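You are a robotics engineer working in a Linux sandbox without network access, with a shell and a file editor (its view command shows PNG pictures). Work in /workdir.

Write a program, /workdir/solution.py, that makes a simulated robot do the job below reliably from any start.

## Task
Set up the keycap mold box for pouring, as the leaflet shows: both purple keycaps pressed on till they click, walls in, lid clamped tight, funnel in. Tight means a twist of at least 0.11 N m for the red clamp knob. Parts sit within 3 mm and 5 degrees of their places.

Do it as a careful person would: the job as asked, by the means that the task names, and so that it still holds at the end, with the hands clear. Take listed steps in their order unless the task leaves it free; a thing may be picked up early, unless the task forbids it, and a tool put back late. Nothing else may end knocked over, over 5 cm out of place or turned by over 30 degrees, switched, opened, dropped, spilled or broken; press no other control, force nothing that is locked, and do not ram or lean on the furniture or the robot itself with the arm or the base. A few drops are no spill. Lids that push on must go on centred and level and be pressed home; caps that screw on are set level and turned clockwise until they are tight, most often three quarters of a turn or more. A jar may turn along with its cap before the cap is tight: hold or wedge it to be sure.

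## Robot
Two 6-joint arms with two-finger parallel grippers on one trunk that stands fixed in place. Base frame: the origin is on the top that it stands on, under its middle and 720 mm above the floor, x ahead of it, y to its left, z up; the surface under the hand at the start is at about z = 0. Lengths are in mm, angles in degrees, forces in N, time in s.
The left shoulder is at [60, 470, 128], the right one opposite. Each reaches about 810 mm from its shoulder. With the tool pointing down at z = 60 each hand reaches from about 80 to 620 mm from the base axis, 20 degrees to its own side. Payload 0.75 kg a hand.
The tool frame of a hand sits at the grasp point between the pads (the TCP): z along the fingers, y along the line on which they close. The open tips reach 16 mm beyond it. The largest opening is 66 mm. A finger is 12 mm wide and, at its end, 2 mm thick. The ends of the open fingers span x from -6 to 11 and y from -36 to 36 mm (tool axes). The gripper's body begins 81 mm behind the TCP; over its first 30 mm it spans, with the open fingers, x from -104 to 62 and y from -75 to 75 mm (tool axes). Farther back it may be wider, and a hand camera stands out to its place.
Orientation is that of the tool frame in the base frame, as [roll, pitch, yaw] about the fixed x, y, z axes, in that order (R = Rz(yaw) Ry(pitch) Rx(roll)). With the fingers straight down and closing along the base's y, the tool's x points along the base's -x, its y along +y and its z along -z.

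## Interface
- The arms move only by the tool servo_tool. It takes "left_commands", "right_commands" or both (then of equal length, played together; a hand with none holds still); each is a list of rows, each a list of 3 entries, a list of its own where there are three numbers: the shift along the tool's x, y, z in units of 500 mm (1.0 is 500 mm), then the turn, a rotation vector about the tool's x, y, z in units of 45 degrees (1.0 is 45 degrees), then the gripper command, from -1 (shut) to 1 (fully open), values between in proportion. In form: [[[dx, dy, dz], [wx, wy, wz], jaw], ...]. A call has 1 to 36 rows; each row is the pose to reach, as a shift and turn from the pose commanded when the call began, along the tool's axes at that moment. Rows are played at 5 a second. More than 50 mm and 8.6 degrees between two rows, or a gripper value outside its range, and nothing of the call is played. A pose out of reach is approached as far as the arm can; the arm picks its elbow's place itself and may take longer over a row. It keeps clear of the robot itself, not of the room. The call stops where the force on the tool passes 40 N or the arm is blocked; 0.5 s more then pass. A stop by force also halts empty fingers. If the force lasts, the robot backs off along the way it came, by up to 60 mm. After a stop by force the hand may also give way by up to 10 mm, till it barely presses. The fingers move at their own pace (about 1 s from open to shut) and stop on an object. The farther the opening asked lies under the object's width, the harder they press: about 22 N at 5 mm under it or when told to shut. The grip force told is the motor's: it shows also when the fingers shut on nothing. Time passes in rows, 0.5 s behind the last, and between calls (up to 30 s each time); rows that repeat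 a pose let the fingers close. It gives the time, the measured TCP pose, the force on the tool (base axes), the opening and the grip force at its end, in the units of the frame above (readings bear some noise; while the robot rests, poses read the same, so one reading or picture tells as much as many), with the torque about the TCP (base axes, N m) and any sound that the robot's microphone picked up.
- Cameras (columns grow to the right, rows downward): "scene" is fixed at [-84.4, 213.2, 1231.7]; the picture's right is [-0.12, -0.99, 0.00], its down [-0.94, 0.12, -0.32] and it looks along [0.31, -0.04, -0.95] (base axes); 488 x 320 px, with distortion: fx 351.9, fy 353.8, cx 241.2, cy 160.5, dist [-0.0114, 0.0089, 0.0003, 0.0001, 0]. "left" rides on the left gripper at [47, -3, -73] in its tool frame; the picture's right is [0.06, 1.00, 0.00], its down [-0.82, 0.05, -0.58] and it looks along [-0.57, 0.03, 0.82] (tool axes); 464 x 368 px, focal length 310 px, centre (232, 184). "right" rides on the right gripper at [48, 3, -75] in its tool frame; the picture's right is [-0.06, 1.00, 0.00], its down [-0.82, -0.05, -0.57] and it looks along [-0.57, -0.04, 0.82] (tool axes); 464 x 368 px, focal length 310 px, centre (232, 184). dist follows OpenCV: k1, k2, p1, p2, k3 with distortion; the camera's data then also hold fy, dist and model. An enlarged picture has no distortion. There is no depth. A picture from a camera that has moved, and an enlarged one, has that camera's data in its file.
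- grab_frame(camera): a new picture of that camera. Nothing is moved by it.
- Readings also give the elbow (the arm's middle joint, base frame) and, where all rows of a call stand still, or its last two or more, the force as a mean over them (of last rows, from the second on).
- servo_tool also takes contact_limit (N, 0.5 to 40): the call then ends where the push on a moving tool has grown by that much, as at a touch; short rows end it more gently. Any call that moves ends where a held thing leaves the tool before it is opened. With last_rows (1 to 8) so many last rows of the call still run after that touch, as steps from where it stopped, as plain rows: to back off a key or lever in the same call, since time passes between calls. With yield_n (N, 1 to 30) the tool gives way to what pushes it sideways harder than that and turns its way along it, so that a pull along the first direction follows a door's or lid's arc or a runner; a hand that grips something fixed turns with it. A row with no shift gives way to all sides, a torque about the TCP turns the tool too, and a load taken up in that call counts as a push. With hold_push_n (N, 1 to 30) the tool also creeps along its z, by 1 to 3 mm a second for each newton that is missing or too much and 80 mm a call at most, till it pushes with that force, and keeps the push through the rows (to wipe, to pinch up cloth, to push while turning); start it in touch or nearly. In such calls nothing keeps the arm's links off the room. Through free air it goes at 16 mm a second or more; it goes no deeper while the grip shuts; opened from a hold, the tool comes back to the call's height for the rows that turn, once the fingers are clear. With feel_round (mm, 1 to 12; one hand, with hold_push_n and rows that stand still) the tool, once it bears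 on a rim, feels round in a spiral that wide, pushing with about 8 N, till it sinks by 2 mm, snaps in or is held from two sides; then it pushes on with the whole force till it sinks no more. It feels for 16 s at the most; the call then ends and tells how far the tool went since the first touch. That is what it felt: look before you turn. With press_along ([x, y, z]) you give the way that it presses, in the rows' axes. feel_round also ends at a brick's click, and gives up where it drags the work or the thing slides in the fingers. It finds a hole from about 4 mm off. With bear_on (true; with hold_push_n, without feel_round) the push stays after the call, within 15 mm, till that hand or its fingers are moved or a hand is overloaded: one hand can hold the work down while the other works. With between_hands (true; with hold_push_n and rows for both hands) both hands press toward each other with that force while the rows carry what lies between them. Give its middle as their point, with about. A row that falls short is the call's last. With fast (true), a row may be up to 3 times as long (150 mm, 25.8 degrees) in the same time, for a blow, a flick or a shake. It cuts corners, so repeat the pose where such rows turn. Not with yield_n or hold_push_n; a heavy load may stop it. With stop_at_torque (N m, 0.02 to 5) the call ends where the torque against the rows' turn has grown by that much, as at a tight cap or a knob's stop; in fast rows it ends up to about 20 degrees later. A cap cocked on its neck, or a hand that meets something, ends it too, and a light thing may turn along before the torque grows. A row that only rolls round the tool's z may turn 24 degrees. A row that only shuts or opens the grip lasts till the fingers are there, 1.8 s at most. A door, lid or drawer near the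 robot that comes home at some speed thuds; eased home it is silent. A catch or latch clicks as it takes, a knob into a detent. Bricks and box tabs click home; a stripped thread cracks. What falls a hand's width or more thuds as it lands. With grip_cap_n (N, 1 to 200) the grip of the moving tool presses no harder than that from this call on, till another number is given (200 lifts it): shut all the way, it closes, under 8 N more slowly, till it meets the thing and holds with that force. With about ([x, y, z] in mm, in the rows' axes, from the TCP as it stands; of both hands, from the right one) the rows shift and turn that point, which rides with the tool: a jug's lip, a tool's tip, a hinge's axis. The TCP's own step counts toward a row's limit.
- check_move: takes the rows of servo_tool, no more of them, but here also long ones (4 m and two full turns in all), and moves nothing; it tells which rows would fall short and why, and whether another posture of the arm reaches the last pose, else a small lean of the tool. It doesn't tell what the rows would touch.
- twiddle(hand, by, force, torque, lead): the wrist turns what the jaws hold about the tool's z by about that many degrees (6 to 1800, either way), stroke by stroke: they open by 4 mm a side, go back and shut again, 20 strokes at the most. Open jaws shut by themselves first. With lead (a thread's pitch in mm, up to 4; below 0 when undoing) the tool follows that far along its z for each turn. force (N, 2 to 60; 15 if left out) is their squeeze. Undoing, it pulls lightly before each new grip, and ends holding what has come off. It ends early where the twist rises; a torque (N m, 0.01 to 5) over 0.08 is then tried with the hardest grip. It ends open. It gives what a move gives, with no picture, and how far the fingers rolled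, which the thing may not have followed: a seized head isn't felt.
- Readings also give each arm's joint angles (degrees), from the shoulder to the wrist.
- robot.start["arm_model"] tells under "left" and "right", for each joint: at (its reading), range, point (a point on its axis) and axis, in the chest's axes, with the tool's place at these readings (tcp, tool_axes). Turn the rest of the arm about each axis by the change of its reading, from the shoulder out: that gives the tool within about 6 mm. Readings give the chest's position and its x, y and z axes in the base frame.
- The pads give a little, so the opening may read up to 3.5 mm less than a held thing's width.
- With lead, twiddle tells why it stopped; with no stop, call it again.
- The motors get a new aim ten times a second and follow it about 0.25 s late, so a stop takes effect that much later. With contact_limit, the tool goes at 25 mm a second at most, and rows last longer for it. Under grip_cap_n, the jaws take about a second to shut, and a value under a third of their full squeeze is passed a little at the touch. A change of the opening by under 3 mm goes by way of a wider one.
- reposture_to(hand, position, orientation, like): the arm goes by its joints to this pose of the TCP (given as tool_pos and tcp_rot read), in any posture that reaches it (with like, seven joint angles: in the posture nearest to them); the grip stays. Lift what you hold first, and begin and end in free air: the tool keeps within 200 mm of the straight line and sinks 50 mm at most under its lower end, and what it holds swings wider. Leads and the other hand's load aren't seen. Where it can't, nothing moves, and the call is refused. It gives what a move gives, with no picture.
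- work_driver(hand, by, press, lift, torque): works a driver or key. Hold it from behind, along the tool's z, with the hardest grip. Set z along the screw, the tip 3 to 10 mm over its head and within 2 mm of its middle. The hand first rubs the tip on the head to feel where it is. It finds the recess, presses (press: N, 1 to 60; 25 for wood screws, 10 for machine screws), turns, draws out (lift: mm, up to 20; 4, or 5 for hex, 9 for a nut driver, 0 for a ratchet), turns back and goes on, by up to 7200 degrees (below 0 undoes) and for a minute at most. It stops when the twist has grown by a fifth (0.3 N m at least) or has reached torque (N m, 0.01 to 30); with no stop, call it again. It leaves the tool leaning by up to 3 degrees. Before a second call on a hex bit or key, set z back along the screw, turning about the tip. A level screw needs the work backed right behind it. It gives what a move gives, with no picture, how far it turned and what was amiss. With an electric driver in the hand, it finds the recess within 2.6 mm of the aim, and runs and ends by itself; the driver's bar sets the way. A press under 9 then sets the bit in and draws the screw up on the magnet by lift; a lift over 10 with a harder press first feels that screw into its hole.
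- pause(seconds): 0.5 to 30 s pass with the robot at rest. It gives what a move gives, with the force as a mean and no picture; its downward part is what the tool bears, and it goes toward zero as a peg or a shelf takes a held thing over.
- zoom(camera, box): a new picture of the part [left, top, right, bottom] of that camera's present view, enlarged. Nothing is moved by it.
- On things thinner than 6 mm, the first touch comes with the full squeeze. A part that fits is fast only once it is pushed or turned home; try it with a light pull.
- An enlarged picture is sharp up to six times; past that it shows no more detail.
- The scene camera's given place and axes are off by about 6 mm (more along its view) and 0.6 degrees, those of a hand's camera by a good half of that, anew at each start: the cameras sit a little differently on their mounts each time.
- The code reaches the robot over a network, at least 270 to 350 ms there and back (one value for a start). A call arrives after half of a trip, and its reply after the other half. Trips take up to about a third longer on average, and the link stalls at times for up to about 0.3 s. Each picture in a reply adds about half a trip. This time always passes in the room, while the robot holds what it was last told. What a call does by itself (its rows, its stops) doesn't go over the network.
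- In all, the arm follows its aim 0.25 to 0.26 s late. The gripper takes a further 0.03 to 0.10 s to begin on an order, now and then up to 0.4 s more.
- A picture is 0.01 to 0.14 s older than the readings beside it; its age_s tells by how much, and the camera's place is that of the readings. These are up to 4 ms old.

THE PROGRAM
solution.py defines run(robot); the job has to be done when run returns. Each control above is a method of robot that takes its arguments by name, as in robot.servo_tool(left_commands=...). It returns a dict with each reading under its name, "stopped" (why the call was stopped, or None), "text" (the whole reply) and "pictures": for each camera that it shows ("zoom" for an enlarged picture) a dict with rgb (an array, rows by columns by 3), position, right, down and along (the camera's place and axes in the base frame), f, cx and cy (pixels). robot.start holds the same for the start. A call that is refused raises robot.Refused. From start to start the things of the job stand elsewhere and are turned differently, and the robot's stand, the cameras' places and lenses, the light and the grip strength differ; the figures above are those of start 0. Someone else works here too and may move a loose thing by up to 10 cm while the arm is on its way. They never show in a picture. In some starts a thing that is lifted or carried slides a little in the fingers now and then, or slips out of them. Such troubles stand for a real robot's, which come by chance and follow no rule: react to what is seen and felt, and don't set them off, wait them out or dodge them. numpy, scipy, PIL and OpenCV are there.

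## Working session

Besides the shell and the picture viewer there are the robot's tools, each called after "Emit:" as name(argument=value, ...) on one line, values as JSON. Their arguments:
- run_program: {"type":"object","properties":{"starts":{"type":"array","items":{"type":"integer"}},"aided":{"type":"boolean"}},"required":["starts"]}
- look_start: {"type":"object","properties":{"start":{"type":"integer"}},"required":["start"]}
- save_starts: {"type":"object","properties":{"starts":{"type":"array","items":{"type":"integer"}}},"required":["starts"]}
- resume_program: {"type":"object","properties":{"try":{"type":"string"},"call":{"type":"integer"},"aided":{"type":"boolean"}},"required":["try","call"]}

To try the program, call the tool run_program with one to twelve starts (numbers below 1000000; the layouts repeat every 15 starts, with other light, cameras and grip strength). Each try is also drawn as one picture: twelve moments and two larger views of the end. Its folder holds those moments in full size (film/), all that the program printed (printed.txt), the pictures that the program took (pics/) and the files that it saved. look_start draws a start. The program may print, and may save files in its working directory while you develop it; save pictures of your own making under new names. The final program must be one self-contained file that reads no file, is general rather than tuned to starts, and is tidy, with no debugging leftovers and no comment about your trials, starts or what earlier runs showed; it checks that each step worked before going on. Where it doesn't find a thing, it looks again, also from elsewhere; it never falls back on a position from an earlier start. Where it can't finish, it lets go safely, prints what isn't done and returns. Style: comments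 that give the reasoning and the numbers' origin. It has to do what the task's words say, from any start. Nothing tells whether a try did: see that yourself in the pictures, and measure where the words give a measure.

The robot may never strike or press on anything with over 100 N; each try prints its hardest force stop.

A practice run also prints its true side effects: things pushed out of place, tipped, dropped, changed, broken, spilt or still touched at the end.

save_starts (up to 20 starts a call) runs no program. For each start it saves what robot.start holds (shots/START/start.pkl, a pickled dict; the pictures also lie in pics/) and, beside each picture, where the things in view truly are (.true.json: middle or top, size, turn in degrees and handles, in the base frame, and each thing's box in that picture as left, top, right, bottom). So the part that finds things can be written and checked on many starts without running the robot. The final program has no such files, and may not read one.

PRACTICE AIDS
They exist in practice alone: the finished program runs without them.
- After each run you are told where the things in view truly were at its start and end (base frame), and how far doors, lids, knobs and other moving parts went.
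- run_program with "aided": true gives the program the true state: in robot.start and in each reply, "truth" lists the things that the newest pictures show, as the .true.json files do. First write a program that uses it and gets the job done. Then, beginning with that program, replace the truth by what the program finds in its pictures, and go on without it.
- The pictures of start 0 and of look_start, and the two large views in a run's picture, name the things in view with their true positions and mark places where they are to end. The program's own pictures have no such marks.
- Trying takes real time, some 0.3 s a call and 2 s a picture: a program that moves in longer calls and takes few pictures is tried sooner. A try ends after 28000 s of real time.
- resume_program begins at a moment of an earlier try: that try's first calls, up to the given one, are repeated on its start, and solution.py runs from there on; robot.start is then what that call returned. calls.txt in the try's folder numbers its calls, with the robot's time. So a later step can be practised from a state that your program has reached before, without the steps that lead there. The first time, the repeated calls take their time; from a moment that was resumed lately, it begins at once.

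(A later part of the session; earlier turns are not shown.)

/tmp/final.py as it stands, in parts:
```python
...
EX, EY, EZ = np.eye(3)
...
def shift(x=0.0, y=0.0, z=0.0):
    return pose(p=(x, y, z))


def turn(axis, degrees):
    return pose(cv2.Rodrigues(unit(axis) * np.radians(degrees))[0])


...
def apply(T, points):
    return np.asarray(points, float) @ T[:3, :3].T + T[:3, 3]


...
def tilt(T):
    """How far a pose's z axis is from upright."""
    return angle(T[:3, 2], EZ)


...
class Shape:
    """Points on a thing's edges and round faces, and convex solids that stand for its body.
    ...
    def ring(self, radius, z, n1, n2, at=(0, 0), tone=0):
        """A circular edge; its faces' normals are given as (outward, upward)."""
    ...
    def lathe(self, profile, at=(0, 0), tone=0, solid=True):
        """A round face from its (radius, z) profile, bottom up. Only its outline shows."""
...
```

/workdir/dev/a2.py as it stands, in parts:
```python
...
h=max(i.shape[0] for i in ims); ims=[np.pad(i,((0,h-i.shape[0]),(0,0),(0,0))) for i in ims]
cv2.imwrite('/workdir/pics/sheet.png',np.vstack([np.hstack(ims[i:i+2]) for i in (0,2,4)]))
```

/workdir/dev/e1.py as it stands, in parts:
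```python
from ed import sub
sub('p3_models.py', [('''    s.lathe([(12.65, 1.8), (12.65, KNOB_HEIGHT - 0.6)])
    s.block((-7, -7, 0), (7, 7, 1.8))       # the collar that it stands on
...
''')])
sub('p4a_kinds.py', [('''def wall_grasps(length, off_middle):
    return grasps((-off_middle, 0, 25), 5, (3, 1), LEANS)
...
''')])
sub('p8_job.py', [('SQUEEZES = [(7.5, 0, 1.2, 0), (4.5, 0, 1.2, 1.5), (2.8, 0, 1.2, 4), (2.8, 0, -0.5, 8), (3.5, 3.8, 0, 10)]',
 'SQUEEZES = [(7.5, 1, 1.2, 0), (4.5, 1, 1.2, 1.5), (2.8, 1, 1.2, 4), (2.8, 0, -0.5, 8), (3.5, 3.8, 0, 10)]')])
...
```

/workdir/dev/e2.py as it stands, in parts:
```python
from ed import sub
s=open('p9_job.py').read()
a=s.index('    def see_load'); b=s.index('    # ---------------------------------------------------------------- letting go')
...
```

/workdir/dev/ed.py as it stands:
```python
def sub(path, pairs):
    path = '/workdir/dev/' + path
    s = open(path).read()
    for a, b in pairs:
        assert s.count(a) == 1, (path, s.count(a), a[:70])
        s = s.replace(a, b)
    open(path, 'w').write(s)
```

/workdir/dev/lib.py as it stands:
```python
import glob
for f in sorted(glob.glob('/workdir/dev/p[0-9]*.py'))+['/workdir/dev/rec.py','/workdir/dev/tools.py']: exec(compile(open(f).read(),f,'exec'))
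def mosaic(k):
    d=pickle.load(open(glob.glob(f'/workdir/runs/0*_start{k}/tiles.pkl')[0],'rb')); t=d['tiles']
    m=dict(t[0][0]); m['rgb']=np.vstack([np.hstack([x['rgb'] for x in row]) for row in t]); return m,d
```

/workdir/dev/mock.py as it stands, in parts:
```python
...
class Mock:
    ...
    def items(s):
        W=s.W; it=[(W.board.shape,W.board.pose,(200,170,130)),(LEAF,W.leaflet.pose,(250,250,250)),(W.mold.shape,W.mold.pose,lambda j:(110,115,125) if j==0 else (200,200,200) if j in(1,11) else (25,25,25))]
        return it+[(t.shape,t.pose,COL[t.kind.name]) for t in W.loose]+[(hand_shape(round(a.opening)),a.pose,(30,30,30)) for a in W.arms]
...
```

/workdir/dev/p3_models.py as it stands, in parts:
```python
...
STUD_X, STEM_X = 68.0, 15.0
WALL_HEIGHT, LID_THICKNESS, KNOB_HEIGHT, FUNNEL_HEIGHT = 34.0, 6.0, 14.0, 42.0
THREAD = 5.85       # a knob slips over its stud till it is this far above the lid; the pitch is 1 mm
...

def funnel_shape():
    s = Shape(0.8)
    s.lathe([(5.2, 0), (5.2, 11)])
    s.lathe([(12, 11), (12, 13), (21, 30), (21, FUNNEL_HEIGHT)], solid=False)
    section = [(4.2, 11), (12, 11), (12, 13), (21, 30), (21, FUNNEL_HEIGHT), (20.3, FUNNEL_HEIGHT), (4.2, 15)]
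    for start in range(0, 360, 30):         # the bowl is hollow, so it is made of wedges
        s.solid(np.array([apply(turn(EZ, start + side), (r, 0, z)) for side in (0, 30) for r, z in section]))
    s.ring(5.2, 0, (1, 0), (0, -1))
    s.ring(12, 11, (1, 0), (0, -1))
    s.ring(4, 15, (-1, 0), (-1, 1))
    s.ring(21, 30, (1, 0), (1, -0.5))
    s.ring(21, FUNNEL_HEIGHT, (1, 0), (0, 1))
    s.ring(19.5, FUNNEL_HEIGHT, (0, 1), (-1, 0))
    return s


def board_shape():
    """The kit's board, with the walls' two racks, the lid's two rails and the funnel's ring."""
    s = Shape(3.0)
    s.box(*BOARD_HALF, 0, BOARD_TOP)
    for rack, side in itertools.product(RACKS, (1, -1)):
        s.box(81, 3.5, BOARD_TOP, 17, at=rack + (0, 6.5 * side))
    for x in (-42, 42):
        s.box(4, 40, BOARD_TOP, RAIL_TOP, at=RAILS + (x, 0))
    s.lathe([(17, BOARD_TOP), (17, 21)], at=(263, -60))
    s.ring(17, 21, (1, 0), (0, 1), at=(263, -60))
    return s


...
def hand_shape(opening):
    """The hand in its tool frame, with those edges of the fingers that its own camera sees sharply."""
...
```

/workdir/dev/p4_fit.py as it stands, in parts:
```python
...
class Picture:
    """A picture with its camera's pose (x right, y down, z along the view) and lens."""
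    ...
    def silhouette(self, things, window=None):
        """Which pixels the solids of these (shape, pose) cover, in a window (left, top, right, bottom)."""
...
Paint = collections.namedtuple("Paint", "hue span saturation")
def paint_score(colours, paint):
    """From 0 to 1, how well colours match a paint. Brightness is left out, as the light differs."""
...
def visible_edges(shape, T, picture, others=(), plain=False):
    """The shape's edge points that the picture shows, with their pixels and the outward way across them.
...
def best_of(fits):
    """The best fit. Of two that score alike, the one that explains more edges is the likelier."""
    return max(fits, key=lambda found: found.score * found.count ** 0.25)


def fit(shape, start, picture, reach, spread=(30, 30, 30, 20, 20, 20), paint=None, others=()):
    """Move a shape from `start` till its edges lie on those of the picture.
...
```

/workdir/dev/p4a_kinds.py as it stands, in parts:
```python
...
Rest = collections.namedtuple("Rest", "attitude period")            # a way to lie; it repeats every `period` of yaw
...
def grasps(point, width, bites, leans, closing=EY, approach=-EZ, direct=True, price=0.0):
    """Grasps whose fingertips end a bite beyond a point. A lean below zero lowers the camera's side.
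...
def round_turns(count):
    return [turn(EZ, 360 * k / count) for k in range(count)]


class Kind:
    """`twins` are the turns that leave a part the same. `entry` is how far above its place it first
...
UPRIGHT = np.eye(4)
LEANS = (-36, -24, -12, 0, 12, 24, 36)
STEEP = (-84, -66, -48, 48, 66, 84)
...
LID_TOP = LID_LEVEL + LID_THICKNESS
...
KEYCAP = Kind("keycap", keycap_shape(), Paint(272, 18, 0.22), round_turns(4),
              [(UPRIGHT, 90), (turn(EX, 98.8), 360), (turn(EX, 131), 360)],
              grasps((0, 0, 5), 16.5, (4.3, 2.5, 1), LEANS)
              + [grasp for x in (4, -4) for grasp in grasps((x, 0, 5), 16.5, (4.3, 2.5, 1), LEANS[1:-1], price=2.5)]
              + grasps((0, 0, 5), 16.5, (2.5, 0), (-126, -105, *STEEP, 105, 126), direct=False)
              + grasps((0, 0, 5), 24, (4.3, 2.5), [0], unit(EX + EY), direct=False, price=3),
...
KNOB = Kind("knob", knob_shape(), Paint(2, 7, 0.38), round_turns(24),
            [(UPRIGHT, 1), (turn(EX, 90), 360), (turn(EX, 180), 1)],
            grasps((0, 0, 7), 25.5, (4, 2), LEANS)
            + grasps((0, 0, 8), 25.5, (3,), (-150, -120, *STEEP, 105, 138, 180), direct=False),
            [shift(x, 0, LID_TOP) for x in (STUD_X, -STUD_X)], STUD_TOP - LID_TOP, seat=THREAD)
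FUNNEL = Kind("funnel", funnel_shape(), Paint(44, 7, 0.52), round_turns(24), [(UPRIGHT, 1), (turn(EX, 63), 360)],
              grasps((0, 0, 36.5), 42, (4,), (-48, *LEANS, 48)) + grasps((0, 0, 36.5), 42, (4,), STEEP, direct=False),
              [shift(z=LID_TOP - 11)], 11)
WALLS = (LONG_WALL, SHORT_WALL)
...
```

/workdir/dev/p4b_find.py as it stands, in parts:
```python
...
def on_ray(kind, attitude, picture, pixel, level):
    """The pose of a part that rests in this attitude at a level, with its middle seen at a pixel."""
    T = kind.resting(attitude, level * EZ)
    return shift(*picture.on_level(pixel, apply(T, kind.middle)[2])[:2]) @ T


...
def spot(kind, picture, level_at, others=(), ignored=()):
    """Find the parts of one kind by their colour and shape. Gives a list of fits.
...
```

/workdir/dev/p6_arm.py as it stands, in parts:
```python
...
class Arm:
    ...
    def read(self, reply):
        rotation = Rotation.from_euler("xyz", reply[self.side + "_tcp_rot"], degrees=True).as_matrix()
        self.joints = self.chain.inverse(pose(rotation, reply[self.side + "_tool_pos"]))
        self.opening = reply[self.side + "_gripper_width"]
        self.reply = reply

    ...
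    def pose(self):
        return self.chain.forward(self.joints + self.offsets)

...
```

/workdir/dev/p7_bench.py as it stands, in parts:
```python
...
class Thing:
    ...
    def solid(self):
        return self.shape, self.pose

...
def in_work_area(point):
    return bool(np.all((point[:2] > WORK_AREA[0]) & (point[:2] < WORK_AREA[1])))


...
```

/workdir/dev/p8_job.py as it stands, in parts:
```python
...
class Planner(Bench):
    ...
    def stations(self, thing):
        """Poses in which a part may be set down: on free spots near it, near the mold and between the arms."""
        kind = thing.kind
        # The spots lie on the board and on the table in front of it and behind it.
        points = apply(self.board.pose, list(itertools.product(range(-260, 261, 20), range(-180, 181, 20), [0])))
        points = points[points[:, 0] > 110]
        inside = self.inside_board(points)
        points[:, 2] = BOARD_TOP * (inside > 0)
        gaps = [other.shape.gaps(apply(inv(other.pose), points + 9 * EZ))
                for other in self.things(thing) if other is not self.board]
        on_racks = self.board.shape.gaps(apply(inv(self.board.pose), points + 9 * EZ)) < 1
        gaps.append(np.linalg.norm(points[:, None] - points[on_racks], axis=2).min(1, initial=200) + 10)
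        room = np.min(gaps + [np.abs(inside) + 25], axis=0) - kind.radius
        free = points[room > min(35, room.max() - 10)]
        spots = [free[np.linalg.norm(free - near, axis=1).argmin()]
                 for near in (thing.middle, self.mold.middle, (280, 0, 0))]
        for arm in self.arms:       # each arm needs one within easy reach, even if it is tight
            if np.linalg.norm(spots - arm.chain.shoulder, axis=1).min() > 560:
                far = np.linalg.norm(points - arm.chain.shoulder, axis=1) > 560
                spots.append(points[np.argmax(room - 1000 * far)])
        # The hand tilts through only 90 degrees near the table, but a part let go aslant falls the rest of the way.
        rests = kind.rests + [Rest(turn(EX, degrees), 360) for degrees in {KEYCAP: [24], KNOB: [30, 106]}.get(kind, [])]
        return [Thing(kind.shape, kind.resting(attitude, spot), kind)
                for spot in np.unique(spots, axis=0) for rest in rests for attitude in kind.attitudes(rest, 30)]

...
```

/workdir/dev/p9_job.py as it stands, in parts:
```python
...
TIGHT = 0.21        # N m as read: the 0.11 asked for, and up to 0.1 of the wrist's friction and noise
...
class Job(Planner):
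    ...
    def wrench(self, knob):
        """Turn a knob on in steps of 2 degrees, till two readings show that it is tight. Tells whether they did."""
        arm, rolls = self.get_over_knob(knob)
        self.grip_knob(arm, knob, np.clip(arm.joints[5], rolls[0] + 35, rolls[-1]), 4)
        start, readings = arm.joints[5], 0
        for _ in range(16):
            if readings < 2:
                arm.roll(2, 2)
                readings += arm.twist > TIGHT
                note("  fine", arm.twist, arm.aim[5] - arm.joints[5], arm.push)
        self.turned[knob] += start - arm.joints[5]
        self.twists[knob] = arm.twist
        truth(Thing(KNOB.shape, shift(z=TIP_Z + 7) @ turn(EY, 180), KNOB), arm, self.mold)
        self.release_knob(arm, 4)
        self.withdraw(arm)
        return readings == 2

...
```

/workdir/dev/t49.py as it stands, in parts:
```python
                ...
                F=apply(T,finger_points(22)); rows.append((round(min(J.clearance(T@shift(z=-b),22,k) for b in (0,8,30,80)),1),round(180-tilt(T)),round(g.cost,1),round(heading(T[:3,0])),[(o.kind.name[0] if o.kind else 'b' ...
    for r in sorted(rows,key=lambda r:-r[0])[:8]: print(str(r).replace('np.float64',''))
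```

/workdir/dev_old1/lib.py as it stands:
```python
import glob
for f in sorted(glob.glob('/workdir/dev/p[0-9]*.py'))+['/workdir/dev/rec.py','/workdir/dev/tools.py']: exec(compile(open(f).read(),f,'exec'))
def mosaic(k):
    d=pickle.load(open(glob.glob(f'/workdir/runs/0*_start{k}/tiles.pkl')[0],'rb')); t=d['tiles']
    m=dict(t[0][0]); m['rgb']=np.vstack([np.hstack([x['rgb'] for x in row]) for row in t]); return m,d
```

```bash
cd /workdir/runs/035_start4006; ls; ls pics | wc -l; ls pics | tail -50 | tr '\n' ' '; tail -n 60 calls.txt | cut -c1-100
```

```text
calls.txt
film
film.png
pics
printed.txt
solution.py
446
867_zoom.json 867_zoom.png 868_zoom.json 868_zoom.png 869_zoom.json 869_zoom.png 870_zoom.json 870_zoom.png 871_zoom.json 871_zoom.png 872_zoom.json 872_zoom.png 873_zoom.json 873_zoom.png 874_zoom.json 874_zoom.png 875_zoom.json 875_zoom.png 877_left.json 877_left.png 879_left.json 879_left.png 880_zoom.json 880_zoom.png 883_scene.json 883_scene.png 884_zoom.json 884_zoom.png 885_zoom.json 885_zoom.png 886_zoom.json 886_zoom.png 887_zoom.json 887_zoom.png 888_zoom.json 888_zoom.png 889_zoom.json 889_zoom.png 890_zoom.json 890_zoom.png 891_zoom.json 891_zoom.png 892_zoom.json 892_zoom.png 894_left.json 894_left.png 896_left.json 896_left.png 897_zoom.json 897_zoom.png 784 1350.4 s servo_tool
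785 1350.7 s grab_frame
786 1357.3 s servo_tool
787 1357.6 s grab_frame
788 1358.6 s zoom
789 1367.4 s servo_tool
790 1368.4 s servo_tool
791 1370.2 s servo_tool
792 1370.5 s grab_frame
793 1370.9 s zoom
794 1371.4 s zoom
795 1371.9 s zoom
796 1372.4 s zoom
797 1372.9 s zoom
798 1373.4 s zoom
799 1373.9 s zoom
800 1374.3 s zoom
801 1374.8 s zoom
802 1380.8 s servo_tool
803 1381.1 s grab_frame
804 1388.0 s servo_tool
805 1388.3 s grab_frame
806 1389.2 s zoom
807 1398.0 s servo_tool
808 1399.0 s servo_tool
809 1401.0 s servo_tool
810 1401.3 s grab_frame
811 1401.8 s zoom
812 1402.3 s zoom
813 1402.7 s zoom
814 1403.2 s zoom
815 1403.7 s zoom
816 1404.2 s zoom
817 1404.6 s zoom
818 1405.1 s zoom
819 1405.6 s zoom
820 1411.5 s servo_tool
821 1411.8 s grab_frame
822 1416.1 s servo_tool
823 1416.4 s grab_frame
824 1417.3 s zoom
825 1423.6 s servo_tool
826 1425.8 s servo_tool
827 1426.1 s grab_frame
828 1426.5 s zoom
829 1427.0 s zoom
830 1427.5 s zoom
831 1428.0 s zoom
832 1428.5 s zoom
833 1429.0 s zoom
834 1429.5 s zoom
835 1430.0 s zoom
836 1430.5 s zoom
837 1436.0 s servo_tool
838 1436.2 s grab_frame
839 1444.5 s servo_tool
840 1444.8 s grab_frame
841 1445.8 s zoom
842 1454.8 s servo_tool
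843 1457.0 s servo_tool
```

```bash
cd /workdir; cat > dev/psheet.py <<'E'
import sys,glob,cv2,numpy as np,os
run,lo,hi=sys.argv[1],int(sys.argv[2]),int(sys.argv[3])
ims=[]
for f in sorted(glob.glob(f'/workdir/runs/{run}/pics/*.png'),key=lambda f:int(os.path.basename(f).split('_')[0])):
    n=int(os.path.basename(f).split('_')[0]); im=cv2.imread(f)
    if lo<=n<=hi and abs(im.shape[1]/im.shape[0]-464/368)<.05:
        im=cv2.resize(im,(371,294)); cv2.putText(im,os.path.basename(f),(4,20),0,.6,(0,0,255),2); ims.append(im)
ims=ims[:16]
while len(ims)%4: ims.append(0*ims[0])
cv2.imwrite('/workdir/pics/sheet.png',np.vstack([np.hstack(ims[i:i+4]) for i in range(0,len(ims),4)]))
E
ls runs/035_start4006/pics | grep -E "(left|right|scene).png" | sort -n | tail -42 | tr '\n' ' '; python3 dev/psheet.py 035_start4006 715 830
```

```text
472_left.png 510_left.png 540_left.png 577_left.png 618_left.png 643_left.png 670_left.png 672_left.png 675_left.png 692_left.png 712_left.png 714_left.png 716_left.png 733_left.png 735_left.png 737_left.png 739_scene.png 750_left.png 754_scene.png 765_left.png 767_left.png 771_scene.png 782_left.png 784_left.png 789_scene.png 800_left.png 802_left.png 813_scene.png 824_left.png 826_left.png 830_scene.png 841_left.png 843_left.png 848_scene.png 859_left.png 861_left.png 866_scene.png 877_left.png 879_left.png 883_scene.png 894_left.png 896_left.png 
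```

View /workdir/pics/sheet.png

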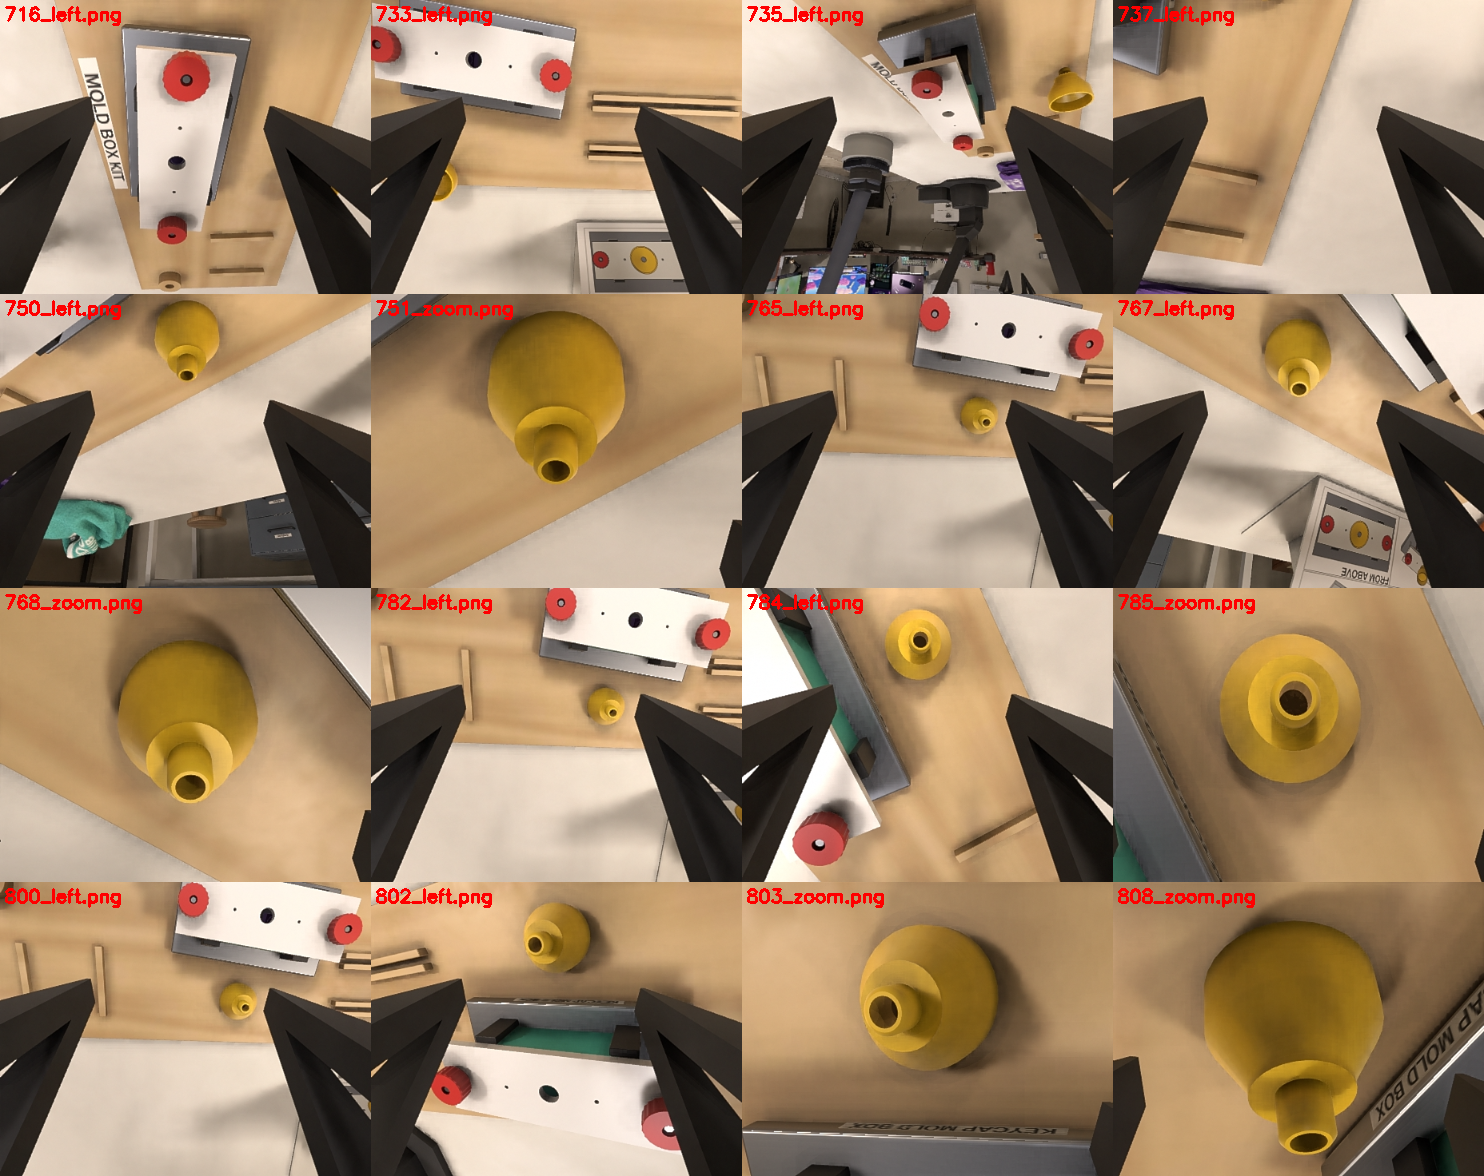

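```bash
cd /workdir; python3 - <<'E'
import glob,re
for f in sorted(glob.glob('runs/028_*/notes.txt')):
    seqs=[];cur=[]
    for l in open(f):
        if ' fine ' in l: cur.append(float(l.split()[2]))
        elif cur: seqs.append(cur); cur=[]
    print(f[9:18],' | '.join(f"{len(s)}: "+' '.join(f'{x:.2f}'[1:] for x in s[-5:]) for s in seqs))
E
cd dev; python3 - <<'E'
from ed import sub
sub('p4a_kinds.py',[("""FUNNEL = Kind("funnel", funnel_shape(), Paint(44, 7, 0.52), round_turns(24), [(UPRIGHT, 1), (turn(EX, 63), 360)],
              grasps((0, 0, 36.5), 42, (4,), (-48, *LEANS, 48)) + grasps((0, 0, 36.5), 42, (4,), STEEP, direct=False),
""","""# A funnel that stands on its rim is taken by its spout and laid on its side first.
FUNNEL = Kind("funnel", funnel_shape(), Paint(44, 7, 0.52), round_turns(24),
              [(UPRIGHT, 1), (turn(EX, 63), 360), (turn(EX, 180), 1)],
              grasps((0, 0, 36.5), 42, (4,), (-48, *LEANS, 48)) + grasps((0, 0, 36.5), 42, (4,), STEEP, direct=False)
              + grasps((0, 0, 3), 10.4, (4,), (-144, -132, 132, 144, 180), direct=False),
""")])
sub('p3_models.py',[("""    s.ring(5.2, 0, (1, 0), (0, -1))
""","""    s.ring(5.2, 0, (1, 0), (0, -1))
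    s.ring(4, 0, (0, -1), (-1, 0))
""")])
sub('p8_job.py',[("""        rests = kind.rests + [Rest(turn(EX, degrees), 360) for degrees in {KEYCAP: [24], KNOB: [30, 106]}.get(kind, [])]
""","""        slants = {KEYCAP: [24], KNOB: [30, 106], FUNNEL: [100]}.get(kind, [])
        rests = kind.rests + [Rest(turn(EX, degrees), 360) for degrees in slants]
""")])
E
cat > t54.py <<'E'
exec(open('/workdir/dev/lib.py').read())
import json,sys
for n in ['750_left','751_zoom','765_left','767_left','768_zoom','782_left','784_left','785_zoom','802_left','803_zoom','808_zoom']:
    b=f'/workdir/runs/035_start4006/pics/{n}'; d=json.load(open(b+'.json')); d['rgb']=cv2.imread(b+'.png')[:,:,::-1]
    if n=='750_left': print({k:v for k,v in d.items() if k!='rgb'})
    P=Picture(d); fits=spot(FUNNEL,P,lambda p:3.5)
    print(n,[(round(f.score,2),round(tilt(f.pose)),apply(f.pose,FUNNEL.middle).round()) for f in fits])
E
python3 t54.py | sed 's/np.float64//g'
```

```text
start2010 16: .16 .20 .20 .24 .19 | 4: .12 .15 .22 .26 | 2: .23 .33 | 3: .15 .29 .36
start2011 
start2012 
start2013 2: .27 .27 | 2: .23 .25 | 3: .19 .21 .23
start2015 11: .02 .20 .18 .25 .36 | 11: .15 .18 .26 .21 .34 | 11: .01 .12 .16 .25 .28
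start2017 9: .15 .21 .17 .19 .23 | 5: .11 .17 .16 .27 .28 | 2: .37 .44
start2018 3: .13 .25 .30 | 5: .05 .13 .16 .24 .22 | 3: .19 .26 .35
start2020 10: .16 .17 .17 .21 .26 | 2: .21 .22 | 11: .12 .17 .21 .30 .34
start2021 16: .06 .00 .07 .04 .01 | 14: .20 .20 .18 .22 .24 | 4: .10 .20 .28 .34 | 2: .22 .23
start2022 8: .11 .18 .17 .24 .24 | 10: .13 .18 .19 .23 .27 | 7: .02 .11 .17 .26 .32
start2023 6: .14 .21 .24 .09 .25 | 12: .13 .10 .18 .21 .29 | 6: .20 .17 .24 .21 .22
start2024 16: .11 .18 .16 .23 .19 | 14: .12 .07 .05 .13 .26 | 16: .06 .05 .04 .06 .12 | 12: .15 .19 .22 .13 .24 | 2: .27 .36
{'position': [243.4, 210.3, 165.5], 'right': [0.6498, 0.76, -0.0162], 'down': [0.4025, -0.3259, 0.8555], 'along': [0.6448, -0.5624, -0.5176], 'f': 310.3, 'cx': 232.0, 'cy': 184.0, 'age_s': 0.109}
750_left [((0.46), 57, array([331., 137.,  18.]))]
751_zoom [((0.41), 57, array([331., 136.,  18.]))]
765_left [((0.7), 20, array([328., 132.,  25.]))]
767_left [((0.49), 53, array([332., 140.,  19.])), ((0.19), 68, array([496., 372.,  14.])), ((0.14), 4, array([559., 618.,  27.]))]
768_zoom [((0.35), 53, array([332., 141.,  19.]))]
782_left [((0.71), 19, array([328., 133.,  25.]))]
784_left [((0.29), 62, array([327., 145.,  18.]))]
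785_zoom [((0.19), 62, array([325., 146.,  20.]))]
802_left [((0.52), 51, array([321., 148.,  19.]))]
803_zoom [((0.41), 51, array([321., 148.,  19.]))]
808_zoom [((0.39), 176, array([329., 139.,  33.]))]
```

```bash
cd /workdir/dev; grep -n "turn(EX, 180), 1" p4a_kinds.py; cat > t55.py <<'E'
exec(open('/workdir/dev/lib.py').read())
import json,sys
ims=[]
for n in ['750_left','751_zoom','765_left','768_zoom','784_left','785_zoom','803_zoom','808_zoom']:
    b=f'/workdir/runs/035_start4006/pics/{n}'; d=json.load(open(b+'.json')); d['rgb']=cv2.imread(b+'.png')[:,:,::-1]
    P=Picture(d); m=paint_score(P.smooth,FUNNEL.paint)>.5
    c,lab,st,cen=cv2.connectedComponentsWithStats(m.astype(np.uint8)); k=1+st[1:,4].argmax()
    T=on_ray(FUNNEL,turn(EX,180),P,cen[k],7)
    f=fit(FUNNEL.shape,T,P,7,(10,10,4,8,8,15),FUNNEL.paint)
    sil=P.silhouette([(FUNNEL.shape,f.pose)]); blob=lab==k
    print(n,round(f.score,2),round(tilt(f.pose)),apply(f.pose,FUNNEL.middle).round(),'overlap',round((sil&blob).sum()/(sil|blob).sum(),2))
    im=P.rgb.copy(); im[blob&(cv2.erode(blob.astype(np.uint8),np.ones((3,3)))==0)]=(255,0,255)
    for p in visible_edges(FUNNEL.shape,f.pose,P).pixels: cv2.circle(im,tuple(p.round().astype(int)),1,(0,0,255),-1)
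    ims.append(cv2.resize(im,(371,294),interpolation=cv2.INTER_AREA))
cv2.imwrite('/workdir/pics/sheet.png',np.vstack([np.hstack(ims[i:i+4]) for i in (0,4)])[:,:,::-1])
E
python3 t55.py
```

```text
97:            [(UPRIGHT, 1), (turn(EX, 90), 360), (turn(EX, 180), 1)],
103:              [(UPRIGHT, 1), (turn(EX, 63), 360), (turn(EX, 180), 1)],
750_left 0.23 179 [326. 138.  29.] overlap 0.9
751_zoom 0.29 179 [327. 137.  30.] overlap 0.9
765_left 0.84 179 [329. 134.  28.] overlap 0.95
768_zoom 0.27 178 [328. 140.  29.] overlap 0.89
784_left 0.18 178 [323. 141.  28.] overlap 0.88
785_zoom 0.12 179 [323. 141.  28.] overlap 0.86
803_zoom 0.2 177 [324. 143.  29.] overlap 0.89
808_zoom 0.01 179 [327. 142.  30.] overlap 0.88
```

View /workdir/pics/sheet.png

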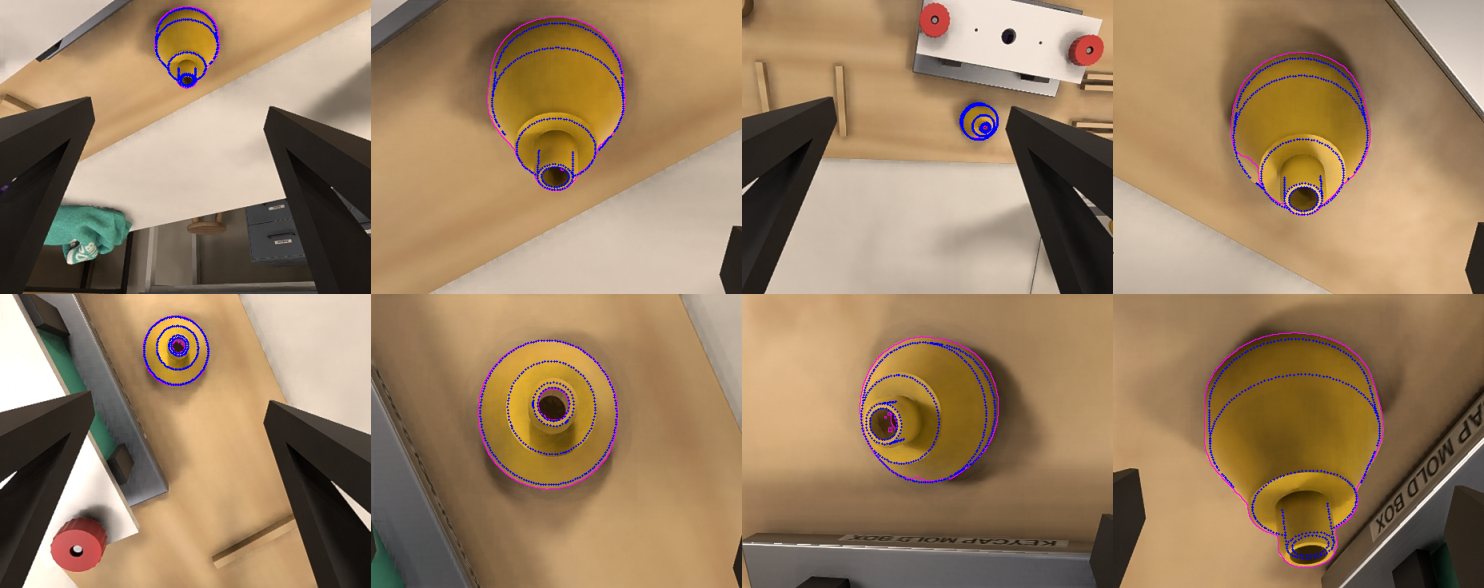

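```bash
cd /workdir/dev; python3 - <<'E'
s=open('t55.py').read()
s=s.replace("""    T=on_ray(FUNNEL,turn(EX,180),P,cen[k],7)
    f=fit(FUNNEL.shape,T,P,7,(10,10,4,8,8,15),FUNNEL.paint)
""","""    f=best_of(fit(FUNNEL.shape,on_ray(FUNNEL,turn(EX,180),P,cen[k],z),P,5,(10,10,10,8,8,15),FUNNEL.paint) for z in (7,10,13,16,19))
""").replace("['750_left','751_zoom','765_left','768_zoom','784_left','785_zoom','803_zoom','808_zoom']","['751_zoom','768_zoom','785_zoom','803_zoom','808_zoom','880_zoom']").replace("cv2.resize(im,(371,294),interpolation=cv2.INTER_AREA)","im").replace("ims[i:i+4]) for i in (0,4)","ims[i:i+3]) for i in (0,3)").replace("im[blob&(cv2.erode(blob.astype(np.uint8),np.ones((3,3)))==0)]=(255,0,255)","").replace(".pixels:",".pixels[::2]:")
open('t55.py','w').write(s)
E
python3 t55.py
```

```text
751_zoom 0.75 177 [323. 141.  35.] overlap 0.96
768_zoom 0.73 179 [324. 137.  35.] overlap 0.95
785_zoom 0.96 178 [322. 140.  34.] overlap 0.92
803_zoom 0.83 179 [324. 141.  35.] overlap 0.96
808_zoom 0.5 175 [329. 137.  34.] overlap 0.95
880_zoom 0.34 173 [323. 131.  32.] overlap 0.79
```

View /workdir/pics/sheet.png

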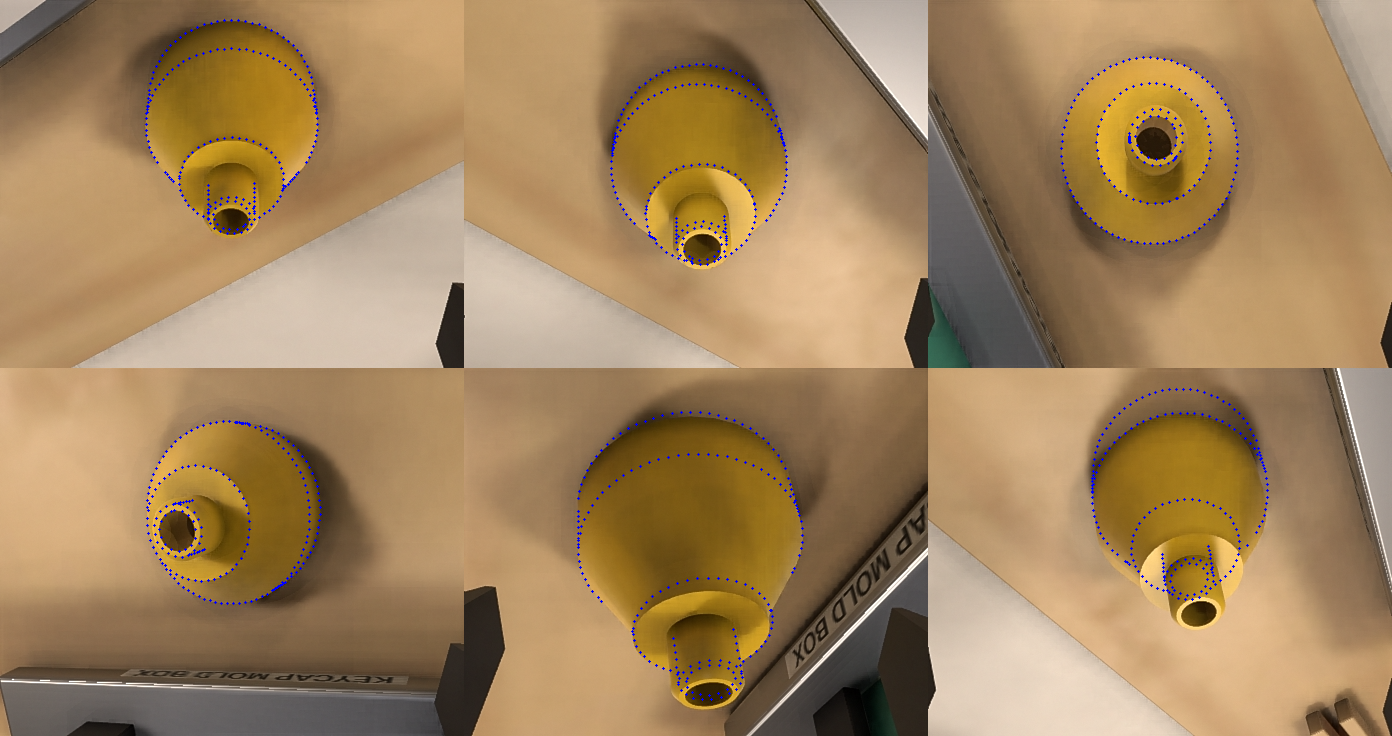

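```bash
cd /workdir/dev; cat > t56.py <<'E'
exec(open('/workdir/dev/lib.py').read())
import json,sys,re
def mk(rs=5.2,rt=5.2,ch=0.01,L=11,rc=12,c2=2,zc=30,ri=4,kink=1,base=0):
    s = Shape(0.8)
    s.lathe([(rt,0),(rs, ch), (rs, L)] if ch>.1 else [(rs,0),(rs,L)])
    s.lathe([(rc, L)]+[(rc, L+c2)]*(c2>0)+[(21, zc), (21, FUNNEL_HEIGHT)], solid=False)
    section = [(4.2, L), (rc, L), (rc, L+c2), (21, zc), (21, FUNNEL_HEIGHT), (20.3, FUNNEL_HEIGHT), (4.2, 15)]
    for start in range(0, 360, 30): s.solid(np.array([apply(turn(EZ, start + side), (r, 0, z)) for side in (0, 30) for r, z in section]))
    s.ring(rt, 0, (1, -1 if ch>.1 else 0), (0, -1))
    if ri: s.ring(ri, 0, (0, -1), (-1, 0))
    if base: s.ring(rs, L, (1,0),(0,1))
    s.ring(rc, L, (1, 0), (0, -1)); s.ring(4, 15, (-1, 0), (-1, 1))
    if kink: s.ring(21, zc, (1, 0), (1, -0.5))
    s.ring(21, FUNNEL_HEIGHT, (1, 0), (0, 1)); s.ring(19.5, FUNNEL_HEIGHT, (0, 1), (-1, 0))
    return s
D=[]
s1=mk(6,5,1,12)
for n in ['751_zoom','768_zoom','785_zoom','803_zoom','808_zoom','880_zoom','897_zoom']:
    b=f'/workdir/runs/035_start4006/pics/{n}'; d=json.load(open(b+'.json')); d['rgb']=cv2.imread(b+'.png')[:,:,::-1]
    P=Picture(d); m=paint_score(P.smooth,FUNNEL.paint)>.5
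    c,lab,st,cen=cv2.connectedComponentsWithStats(m.astype(np.uint8)); k=1+st[1:,4].argmax()
    f=best_of(fit(s1,on_ray(FUNNEL,turn(EX,180),P,cen[k]+(0,dy),z),P,5,(10,10,10,8,8,15),FUNNEL.paint) for z in (10,13,16) for dy in (0,10,20))
    D.append(('down',P,f.pose))
for run in sorted(glob.glob('/workdir/runs/028_*')):
    t=open(run+'/notes.txt').read().split('===== funnel')
    if len(t)<2: continue
    for v,w in re.findall(r'(v\d\d\d) (close|held)',t[1])[:2]:
        d=pickle.load(open(f'{run}/{v}.pkl','rb')); P=Picture(d['pic']); P.blockers=[(hand_shape(round(d['opening'])),d['tool'])]
        D.append(('lying' if tilt(d['items'][0])>30 else 'up',P,d['items'][0]))
def ev(**k):
    s=mk(**k); r=collections.defaultdict(list)
    for g,P,T in D: r[g].append(fit(s,T,P,2,(3,3,3,3,3,3),FUNNEL.paint).score)
    print(k,{g:(len(v),round(float(np.mean(v)),3),round(float(np.min(v)),2)) for g,v in r.items()},flush=True)
ev(ri=0); ev()
b=dict(rs=6,rt=5,ch=1,L=12)
ev(**b)
for k in (dict(rs=5.8),dict(rs=6.2),dict(rt=5.3),dict(ch=1.5),dict(ch=2),dict(c2=0),dict(rc=12.3),dict(zc=29),dict(zc=31),dict(ri=3.7),dict(kink=0),dict(L=12.5)): ev(**{**b,**k})
E
time python3 t56.py
```

```text
{'ri': 0} {'down': (7, 0.754, 0.51), 'up': (14, 0.904, 0.5), 'lying': (6, 0.946, 0.85)}
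{} {'down': (7, 0.748, 0.51), 'up': (14, 0.904, 0.5), 'lying': (6, 0.946, 0.85)}
{'rs': 6, 'rt': 5, 'ch': 1, 'L': 12} {'down': (7, 0.844, 0.49), 'up': (14, 0.921, 0.5), 'lying': (6, 0.946, 0.85)}
{'rs': 5.8, 'rt': 5, 'ch': 1, 'L': 12} {'down': (7, 0.816, 0.52), 'up': (14, 0.92, 0.5), 'lying': (6, 0.946, 0.85)}
{'rs': 6.2, 'rt': 5, 'ch': 1, 'L': 12} {'down': (7, 0.842, 0.48), 'up': (14, 0.921, 0.5), 'lying': (6, 0.946, 0.85)}
{'rs': 6, 'rt': 5.3, 'ch': 1, 'L': 12} {'down': (7, 0.831, 0.47), 'up': (14, 0.921, 0.5), 'lying': (6, 0.946, 0.85)}
{'rs': 6, 'rt': 5, 'ch': 1.5, 'L': 12} {'down': (7, 0.844, 0.52), 'up': (14, 0.921, 0.5), 'lying': (6, 0.946, 0.85)}
{'rs': 6, 'rt': 5, 'ch': 2, 'L': 12} {'down': (7, 0.836, 0.47), 'up': (14, 0.919, 0.5), 'lying': (6, 0.946, 0.85)}
{'rs': 6, 'rt': 5, 'ch': 1, 'L': 12, 'c2': 0} {'down': (7, 0.814, 0.42), 'up': (14, 0.909, 0.5), 'lying': (6, 0.946, 0.85)}
{'rs': 6, 'rt': 5, 'ch': 1, 'L': 12, 'rc': 12.3} {'down': (7, 0.816, 0.48), 'up': (14, 0.922, 0.5), 'lying': (6, 0.946, 0.85)}
{'rs': 6, 'rt': 5, 'ch': 1, 'L': 12, 'zc': 29} {'down': (7, 0.821, 0.47), 'up': (14, 0.925, 0.71), 'lying': (6, 0.949, 0.86)}
{'rs': 6, 'rt': 5, 'ch': 1, 'L': 12, 'zc': 31} {'down': (7, 0.851, 0.56), 'up': (14, 0.914, 0.59), 'lying': (6, 0.944, 0.85)}
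{'rs': 6, 'rt': 5, 'ch': 1, 'L': 12, 'ri': 3.7} {'down': (7, 0.838, 0.49), 'up': (14, 0.921, 0.5), 'lying': (6, 0.946, 0.85)}
{'rs': 6, 'rt': 5, 'ch': 1, 'L': 12, 'kink': 0} {'down': (7, 0.883, 0.5), 'up': (14, 0.933, 0.64), 'lying': (6, 0.947, 0.85)}
{'rs': 6, 'rt': 5, 'ch': 1, 'L': 12.5} {'down': (7, 0.833, 0.49), 'up': (14, 0.914, 0.5), 'lying': (6, 0.946, 0.85)}
real	0m13.186s
user	0m13.116s
sys	0m0.088s
```

```bash
cd /workdir/dev; python3 - <<'E'
from ed import sub
import re
s=open('p3_models.py').read()
a=s.index('def funnel_shape'); b=s.index('def board_shape')
s=s[:a]+'''def funnel_shape():
    s = Shape(0.8)
    s.lathe([(5, 0), (6, 1.2), (6, SPOUT)])
    bowl = [(12, SPOUT), (12, SPOUT + 2), (21, 30), (21, FUNNEL_HEIGHT)]
    s.lathe(bowl, solid=False)
    section = [(4.2, SPOUT), *bowl, (20.3, FUNNEL_HEIGHT), (4.2, 15)]
    for start in range(0, 360, 30):         # the bowl is hollow, so it is made of wedges
        s.solid(np.array([apply(turn(EZ, start + side), (r, 0, z)) for side in (0, 30) for r, z in section]))
    s.ring(5, 0, (1, -1), (0, -1))
    s.ring(4, 0, (0, -1), (-1, 0))
    s.ring(12, SPOUT, (1, 0), (0, -1))
    s.ring(4, 15, (-1, 0), (-1, 1))
    s.ring(21, FUNNEL_HEIGHT, (1, 0), (0, 1))
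    s.ring(19.5, FUNNEL_HEIGHT, (0, 1), (-1, 0))
    return s


'''+s[b:]
s=s.replace("WALL_HEIGHT, LID_THICKNESS, KNOB_HEIGHT, FUNNEL_HEIGHT = 34.0, 6.0, 14.0, 42.0","WALL_HEIGHT, LID_THICKNESS, KNOB_HEIGHT, FUNNEL_HEIGHT, SPOUT = 34.0, 6.0, 14.0, 42.0, 12.0")
open('p3_models.py','w').write(s)
sub('p4a_kinds.py',[("[shift(z=LID_TOP - 11)], 11)","[shift(z=LID_TOP - SPOUT)], SPOUT)"),("grasps((0, 0, 3), 10.4, (4,)","grasps((0, 0, 4), 12, (4,)")])
sub('p9_job.py',[("""                readings += arm.twist > TIGHT
""","""                readings += (arm.twist > TIGHT) + (arm.twist > TIGHT + 0.1)       # that much can't be noise
"""),("        return readings == 2","        return readings >= 2")])
E
cat > t54.py <<'E'
exec(open('/workdir/dev/lib.py').read())
import json,sys,re
for n in ['750_left','751_zoom','765_left','767_left','768_zoom','782_left','784_left','785_zoom','802_left','803_zoom','808_zoom','879_left','880_zoom','896_left','897_zoom']:
    b=f'/workdir/runs/035_start4006/pics/{n}'; d=json.load(open(b+'.json')); d['rgb']=cv2.imread(b+'.png')[:,:,::-1]
    P=Picture(d); fits=spot(FUNNEL,P,lambda p:10)
    print(n,[(round(f.score,2),round(tilt(f.pose))) for f in fits],end='; ')
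print()
for run in sorted(glob.glob('/workdir/runs/028_*')+glob.glob('/workdir/runs/026_*')+glob.glob('/workdir/runs/034_*')):
    t=open(run+'/notes.txt').read(); print(run[14:],end=' ')
    for v,w in re.findall(r'(v\d\d\d) (scene|funnel \[.*)',t):
        d=pickle.load(open(f'{run}/{v}.pkl','rb')); P=Picture(d['pic'])
        if w!='scene': P.blockers=[(hand_shape(round(d['opening'])),d['tool'])]
        fits=[f for f in spot(FUNNEL,P,lambda p:3.5) if in_work_area(f.pose[:3,3])]
        f=max(fits,key=lambda f:f.score,default=None)
        was=re.findall(r"'funnel', np.float64\(([\d.]+)\), (\d+)",t)[:1] if w=='scene' else (re.findall(r'0\.\d+',w)[:1],round(tilt(d['items'][0])))
        print(w[0],f and (round(f.score,2),round(tilt(f.pose))),'was',re.sub(r"[\[\]'()]",'',str(was)),end=' | ')
    print()
E
python3 t54.py | sed 's/np.float64//g; s/[()]//g'
```

```text
750_left [0.74, 180]; 751_zoom [0.78, 179]; 765_left [0.68, 24]; 767_left [0.79, 178, 0.16, 22, 0.22, 28]; 768_zoom [0.67, 179]; 782_left [0.73, 179]; 784_left [0.7, 179]; 785_zoom [0.77, 178]; 802_left [0.78, 179]; 803_zoom [0.38, 178]; 808_zoom [0.81, 178]; 879_left [0.69, 179, 0.14, 4, 0.09, 12]; 880_zoom [0.76, 178]; 896_left [0.79, 179]; 897_zoom [0.81, 179]; 
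026_start1002 s 0.76, 65 was 0.73, 64 | f 0.7, 66 was 0.72, 65 | f 0.8, 64 was 0.82, 64 | 
026_start1003 s 0.87, 0 was 0.74, 3 | 
026_start1004 s 0.85, 1 was 0.82, 3 | f 0.89, 0 was 0.86, 0 | 
026_start1005 s 0.77, 25 was 0.79, 2 | f 0.73, 9 was 0.73, 2 | 
026_start1006 s 0.77, 21 was 0.86, 3 | f 0.92, 0 was 0.93, 0 | 
026_start1007 s 0.67, 62 was 0.65, 62 | f 0.55, 62 was 0.6, 62 | f 0.8, 62 was 0.8, 62 | 
026_start1008 s 0.73, 64 was 0.7, 63 | f 0.58, 65 was 0.54, 64 | f 0.85, 65 was 0.86, 65 | 
026_start1009 s 0.78, 1 was 0.72, 1 | f 0.64, 0 was 0.65, 1 | f 0.68, 1 was 0.82, 1 | 
026_start1010 s 0.83, 10 was 0.87, 9 | 
026_start1011 s 0.8, 0 was 0.72, 3 | f 0.77, 1 was 0.79, 0 | 
026_start1012 s 0.75, 64 was 0.71, 64 | f 0.6, 55 was 0.54, 61 | f 0.85, 63 was 0.85, 63 | 
026_start1014 s 0.85, 1 was 0.89, 3 | f 0.8, 3 was 0.79, 0 | 
028_start2010 s 0.78, 2 was 0.75, 2 | f 0.89, 0 was 0.89, 0 | 
028_start2011 s 0.82, 2 was 0.85, 2 | 
028_start2012 s 0.47, 64 was  | s 0.45, 64 was  | s 0.44, 64 was  | 
028_start2013 s 0.76, 65 was 0.73, 64 | f 0.69, 67 was 0.67, 69 | f 0.84, 64 was 0.86, 65 | 
028_start2015 s 0.81, 2 was 0.84, 3 | f 0.82, 0 was 0.86, 1 | 
028_start2017 s 0.76, 64 was 0.71, 63 | f 0.76, 65 was 0.74, 64 | f 0.83, 63 was 0.79, 63 | 
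028_start2018 s 0.82, 0 was 0.78, 2 | f 0.9, 1 was 0.91, 1 | 
028_start2020 s 0.72, 2 was 0.72, 1 | f 0.79, 0 was 0.85, 0 | 
028_start2021 s 0.78, 2 was 0.76, 2 | f 0.78, 0 was 0.76, 0 | 
028_start2022 s 0.78, 64 was 0.74, 64 | f 0.63, 65 was 0.66, 64 | f 0.8, 64 was 0.8, 64 | f 0.73, 0 was 0.76, 0 | 
028_start2023 s 0.78, 1 was 0.81, 1 | f 0.8, 2 was 0.77, 2 | 
028_start2024 s 0.81, 0 was 0.77, 0 | f 0.71, 1 was 0.71, 1 | 
034_start103 s 0.75, 2 was 0.73, 2 | 
034_start2011 s 0.81, 2 was 0.83, 2 | 
034_start2012 s 0.16, 62 was  | s 0.43, 71 was  | 
034_start3001 s 0.86, 2 was 0.83, 1 | 
034_start3005 s 0.9, 1 was 0.85, 2 | 
034_start3020 s 0.81, 2 was 0.78, 1 | s 0.82, 2 was 0.78, 1 | 
034_start3032 s 0.69, 63 was 0.64, 63 | s 0.37, 69 was 0.64, 63 | 
034_start3033 s 0.68, 65 was 0.66, 64 | s 0.68, 65 was 0.66, 64 | 
034_start3059 s 0.85, 0 was 0.79, 1 | s 0.83, 0 was 0.79, 1 | 
034_start3077 s 0.13, 69 was 0.56, 63 | s 0.54, 64 was 0.56, 63 | 
034_start3081 s 0.79, 1 was 0.75, 1 | 
034_start3085 s 0.81, 0 was 0.72, 1 | 
```

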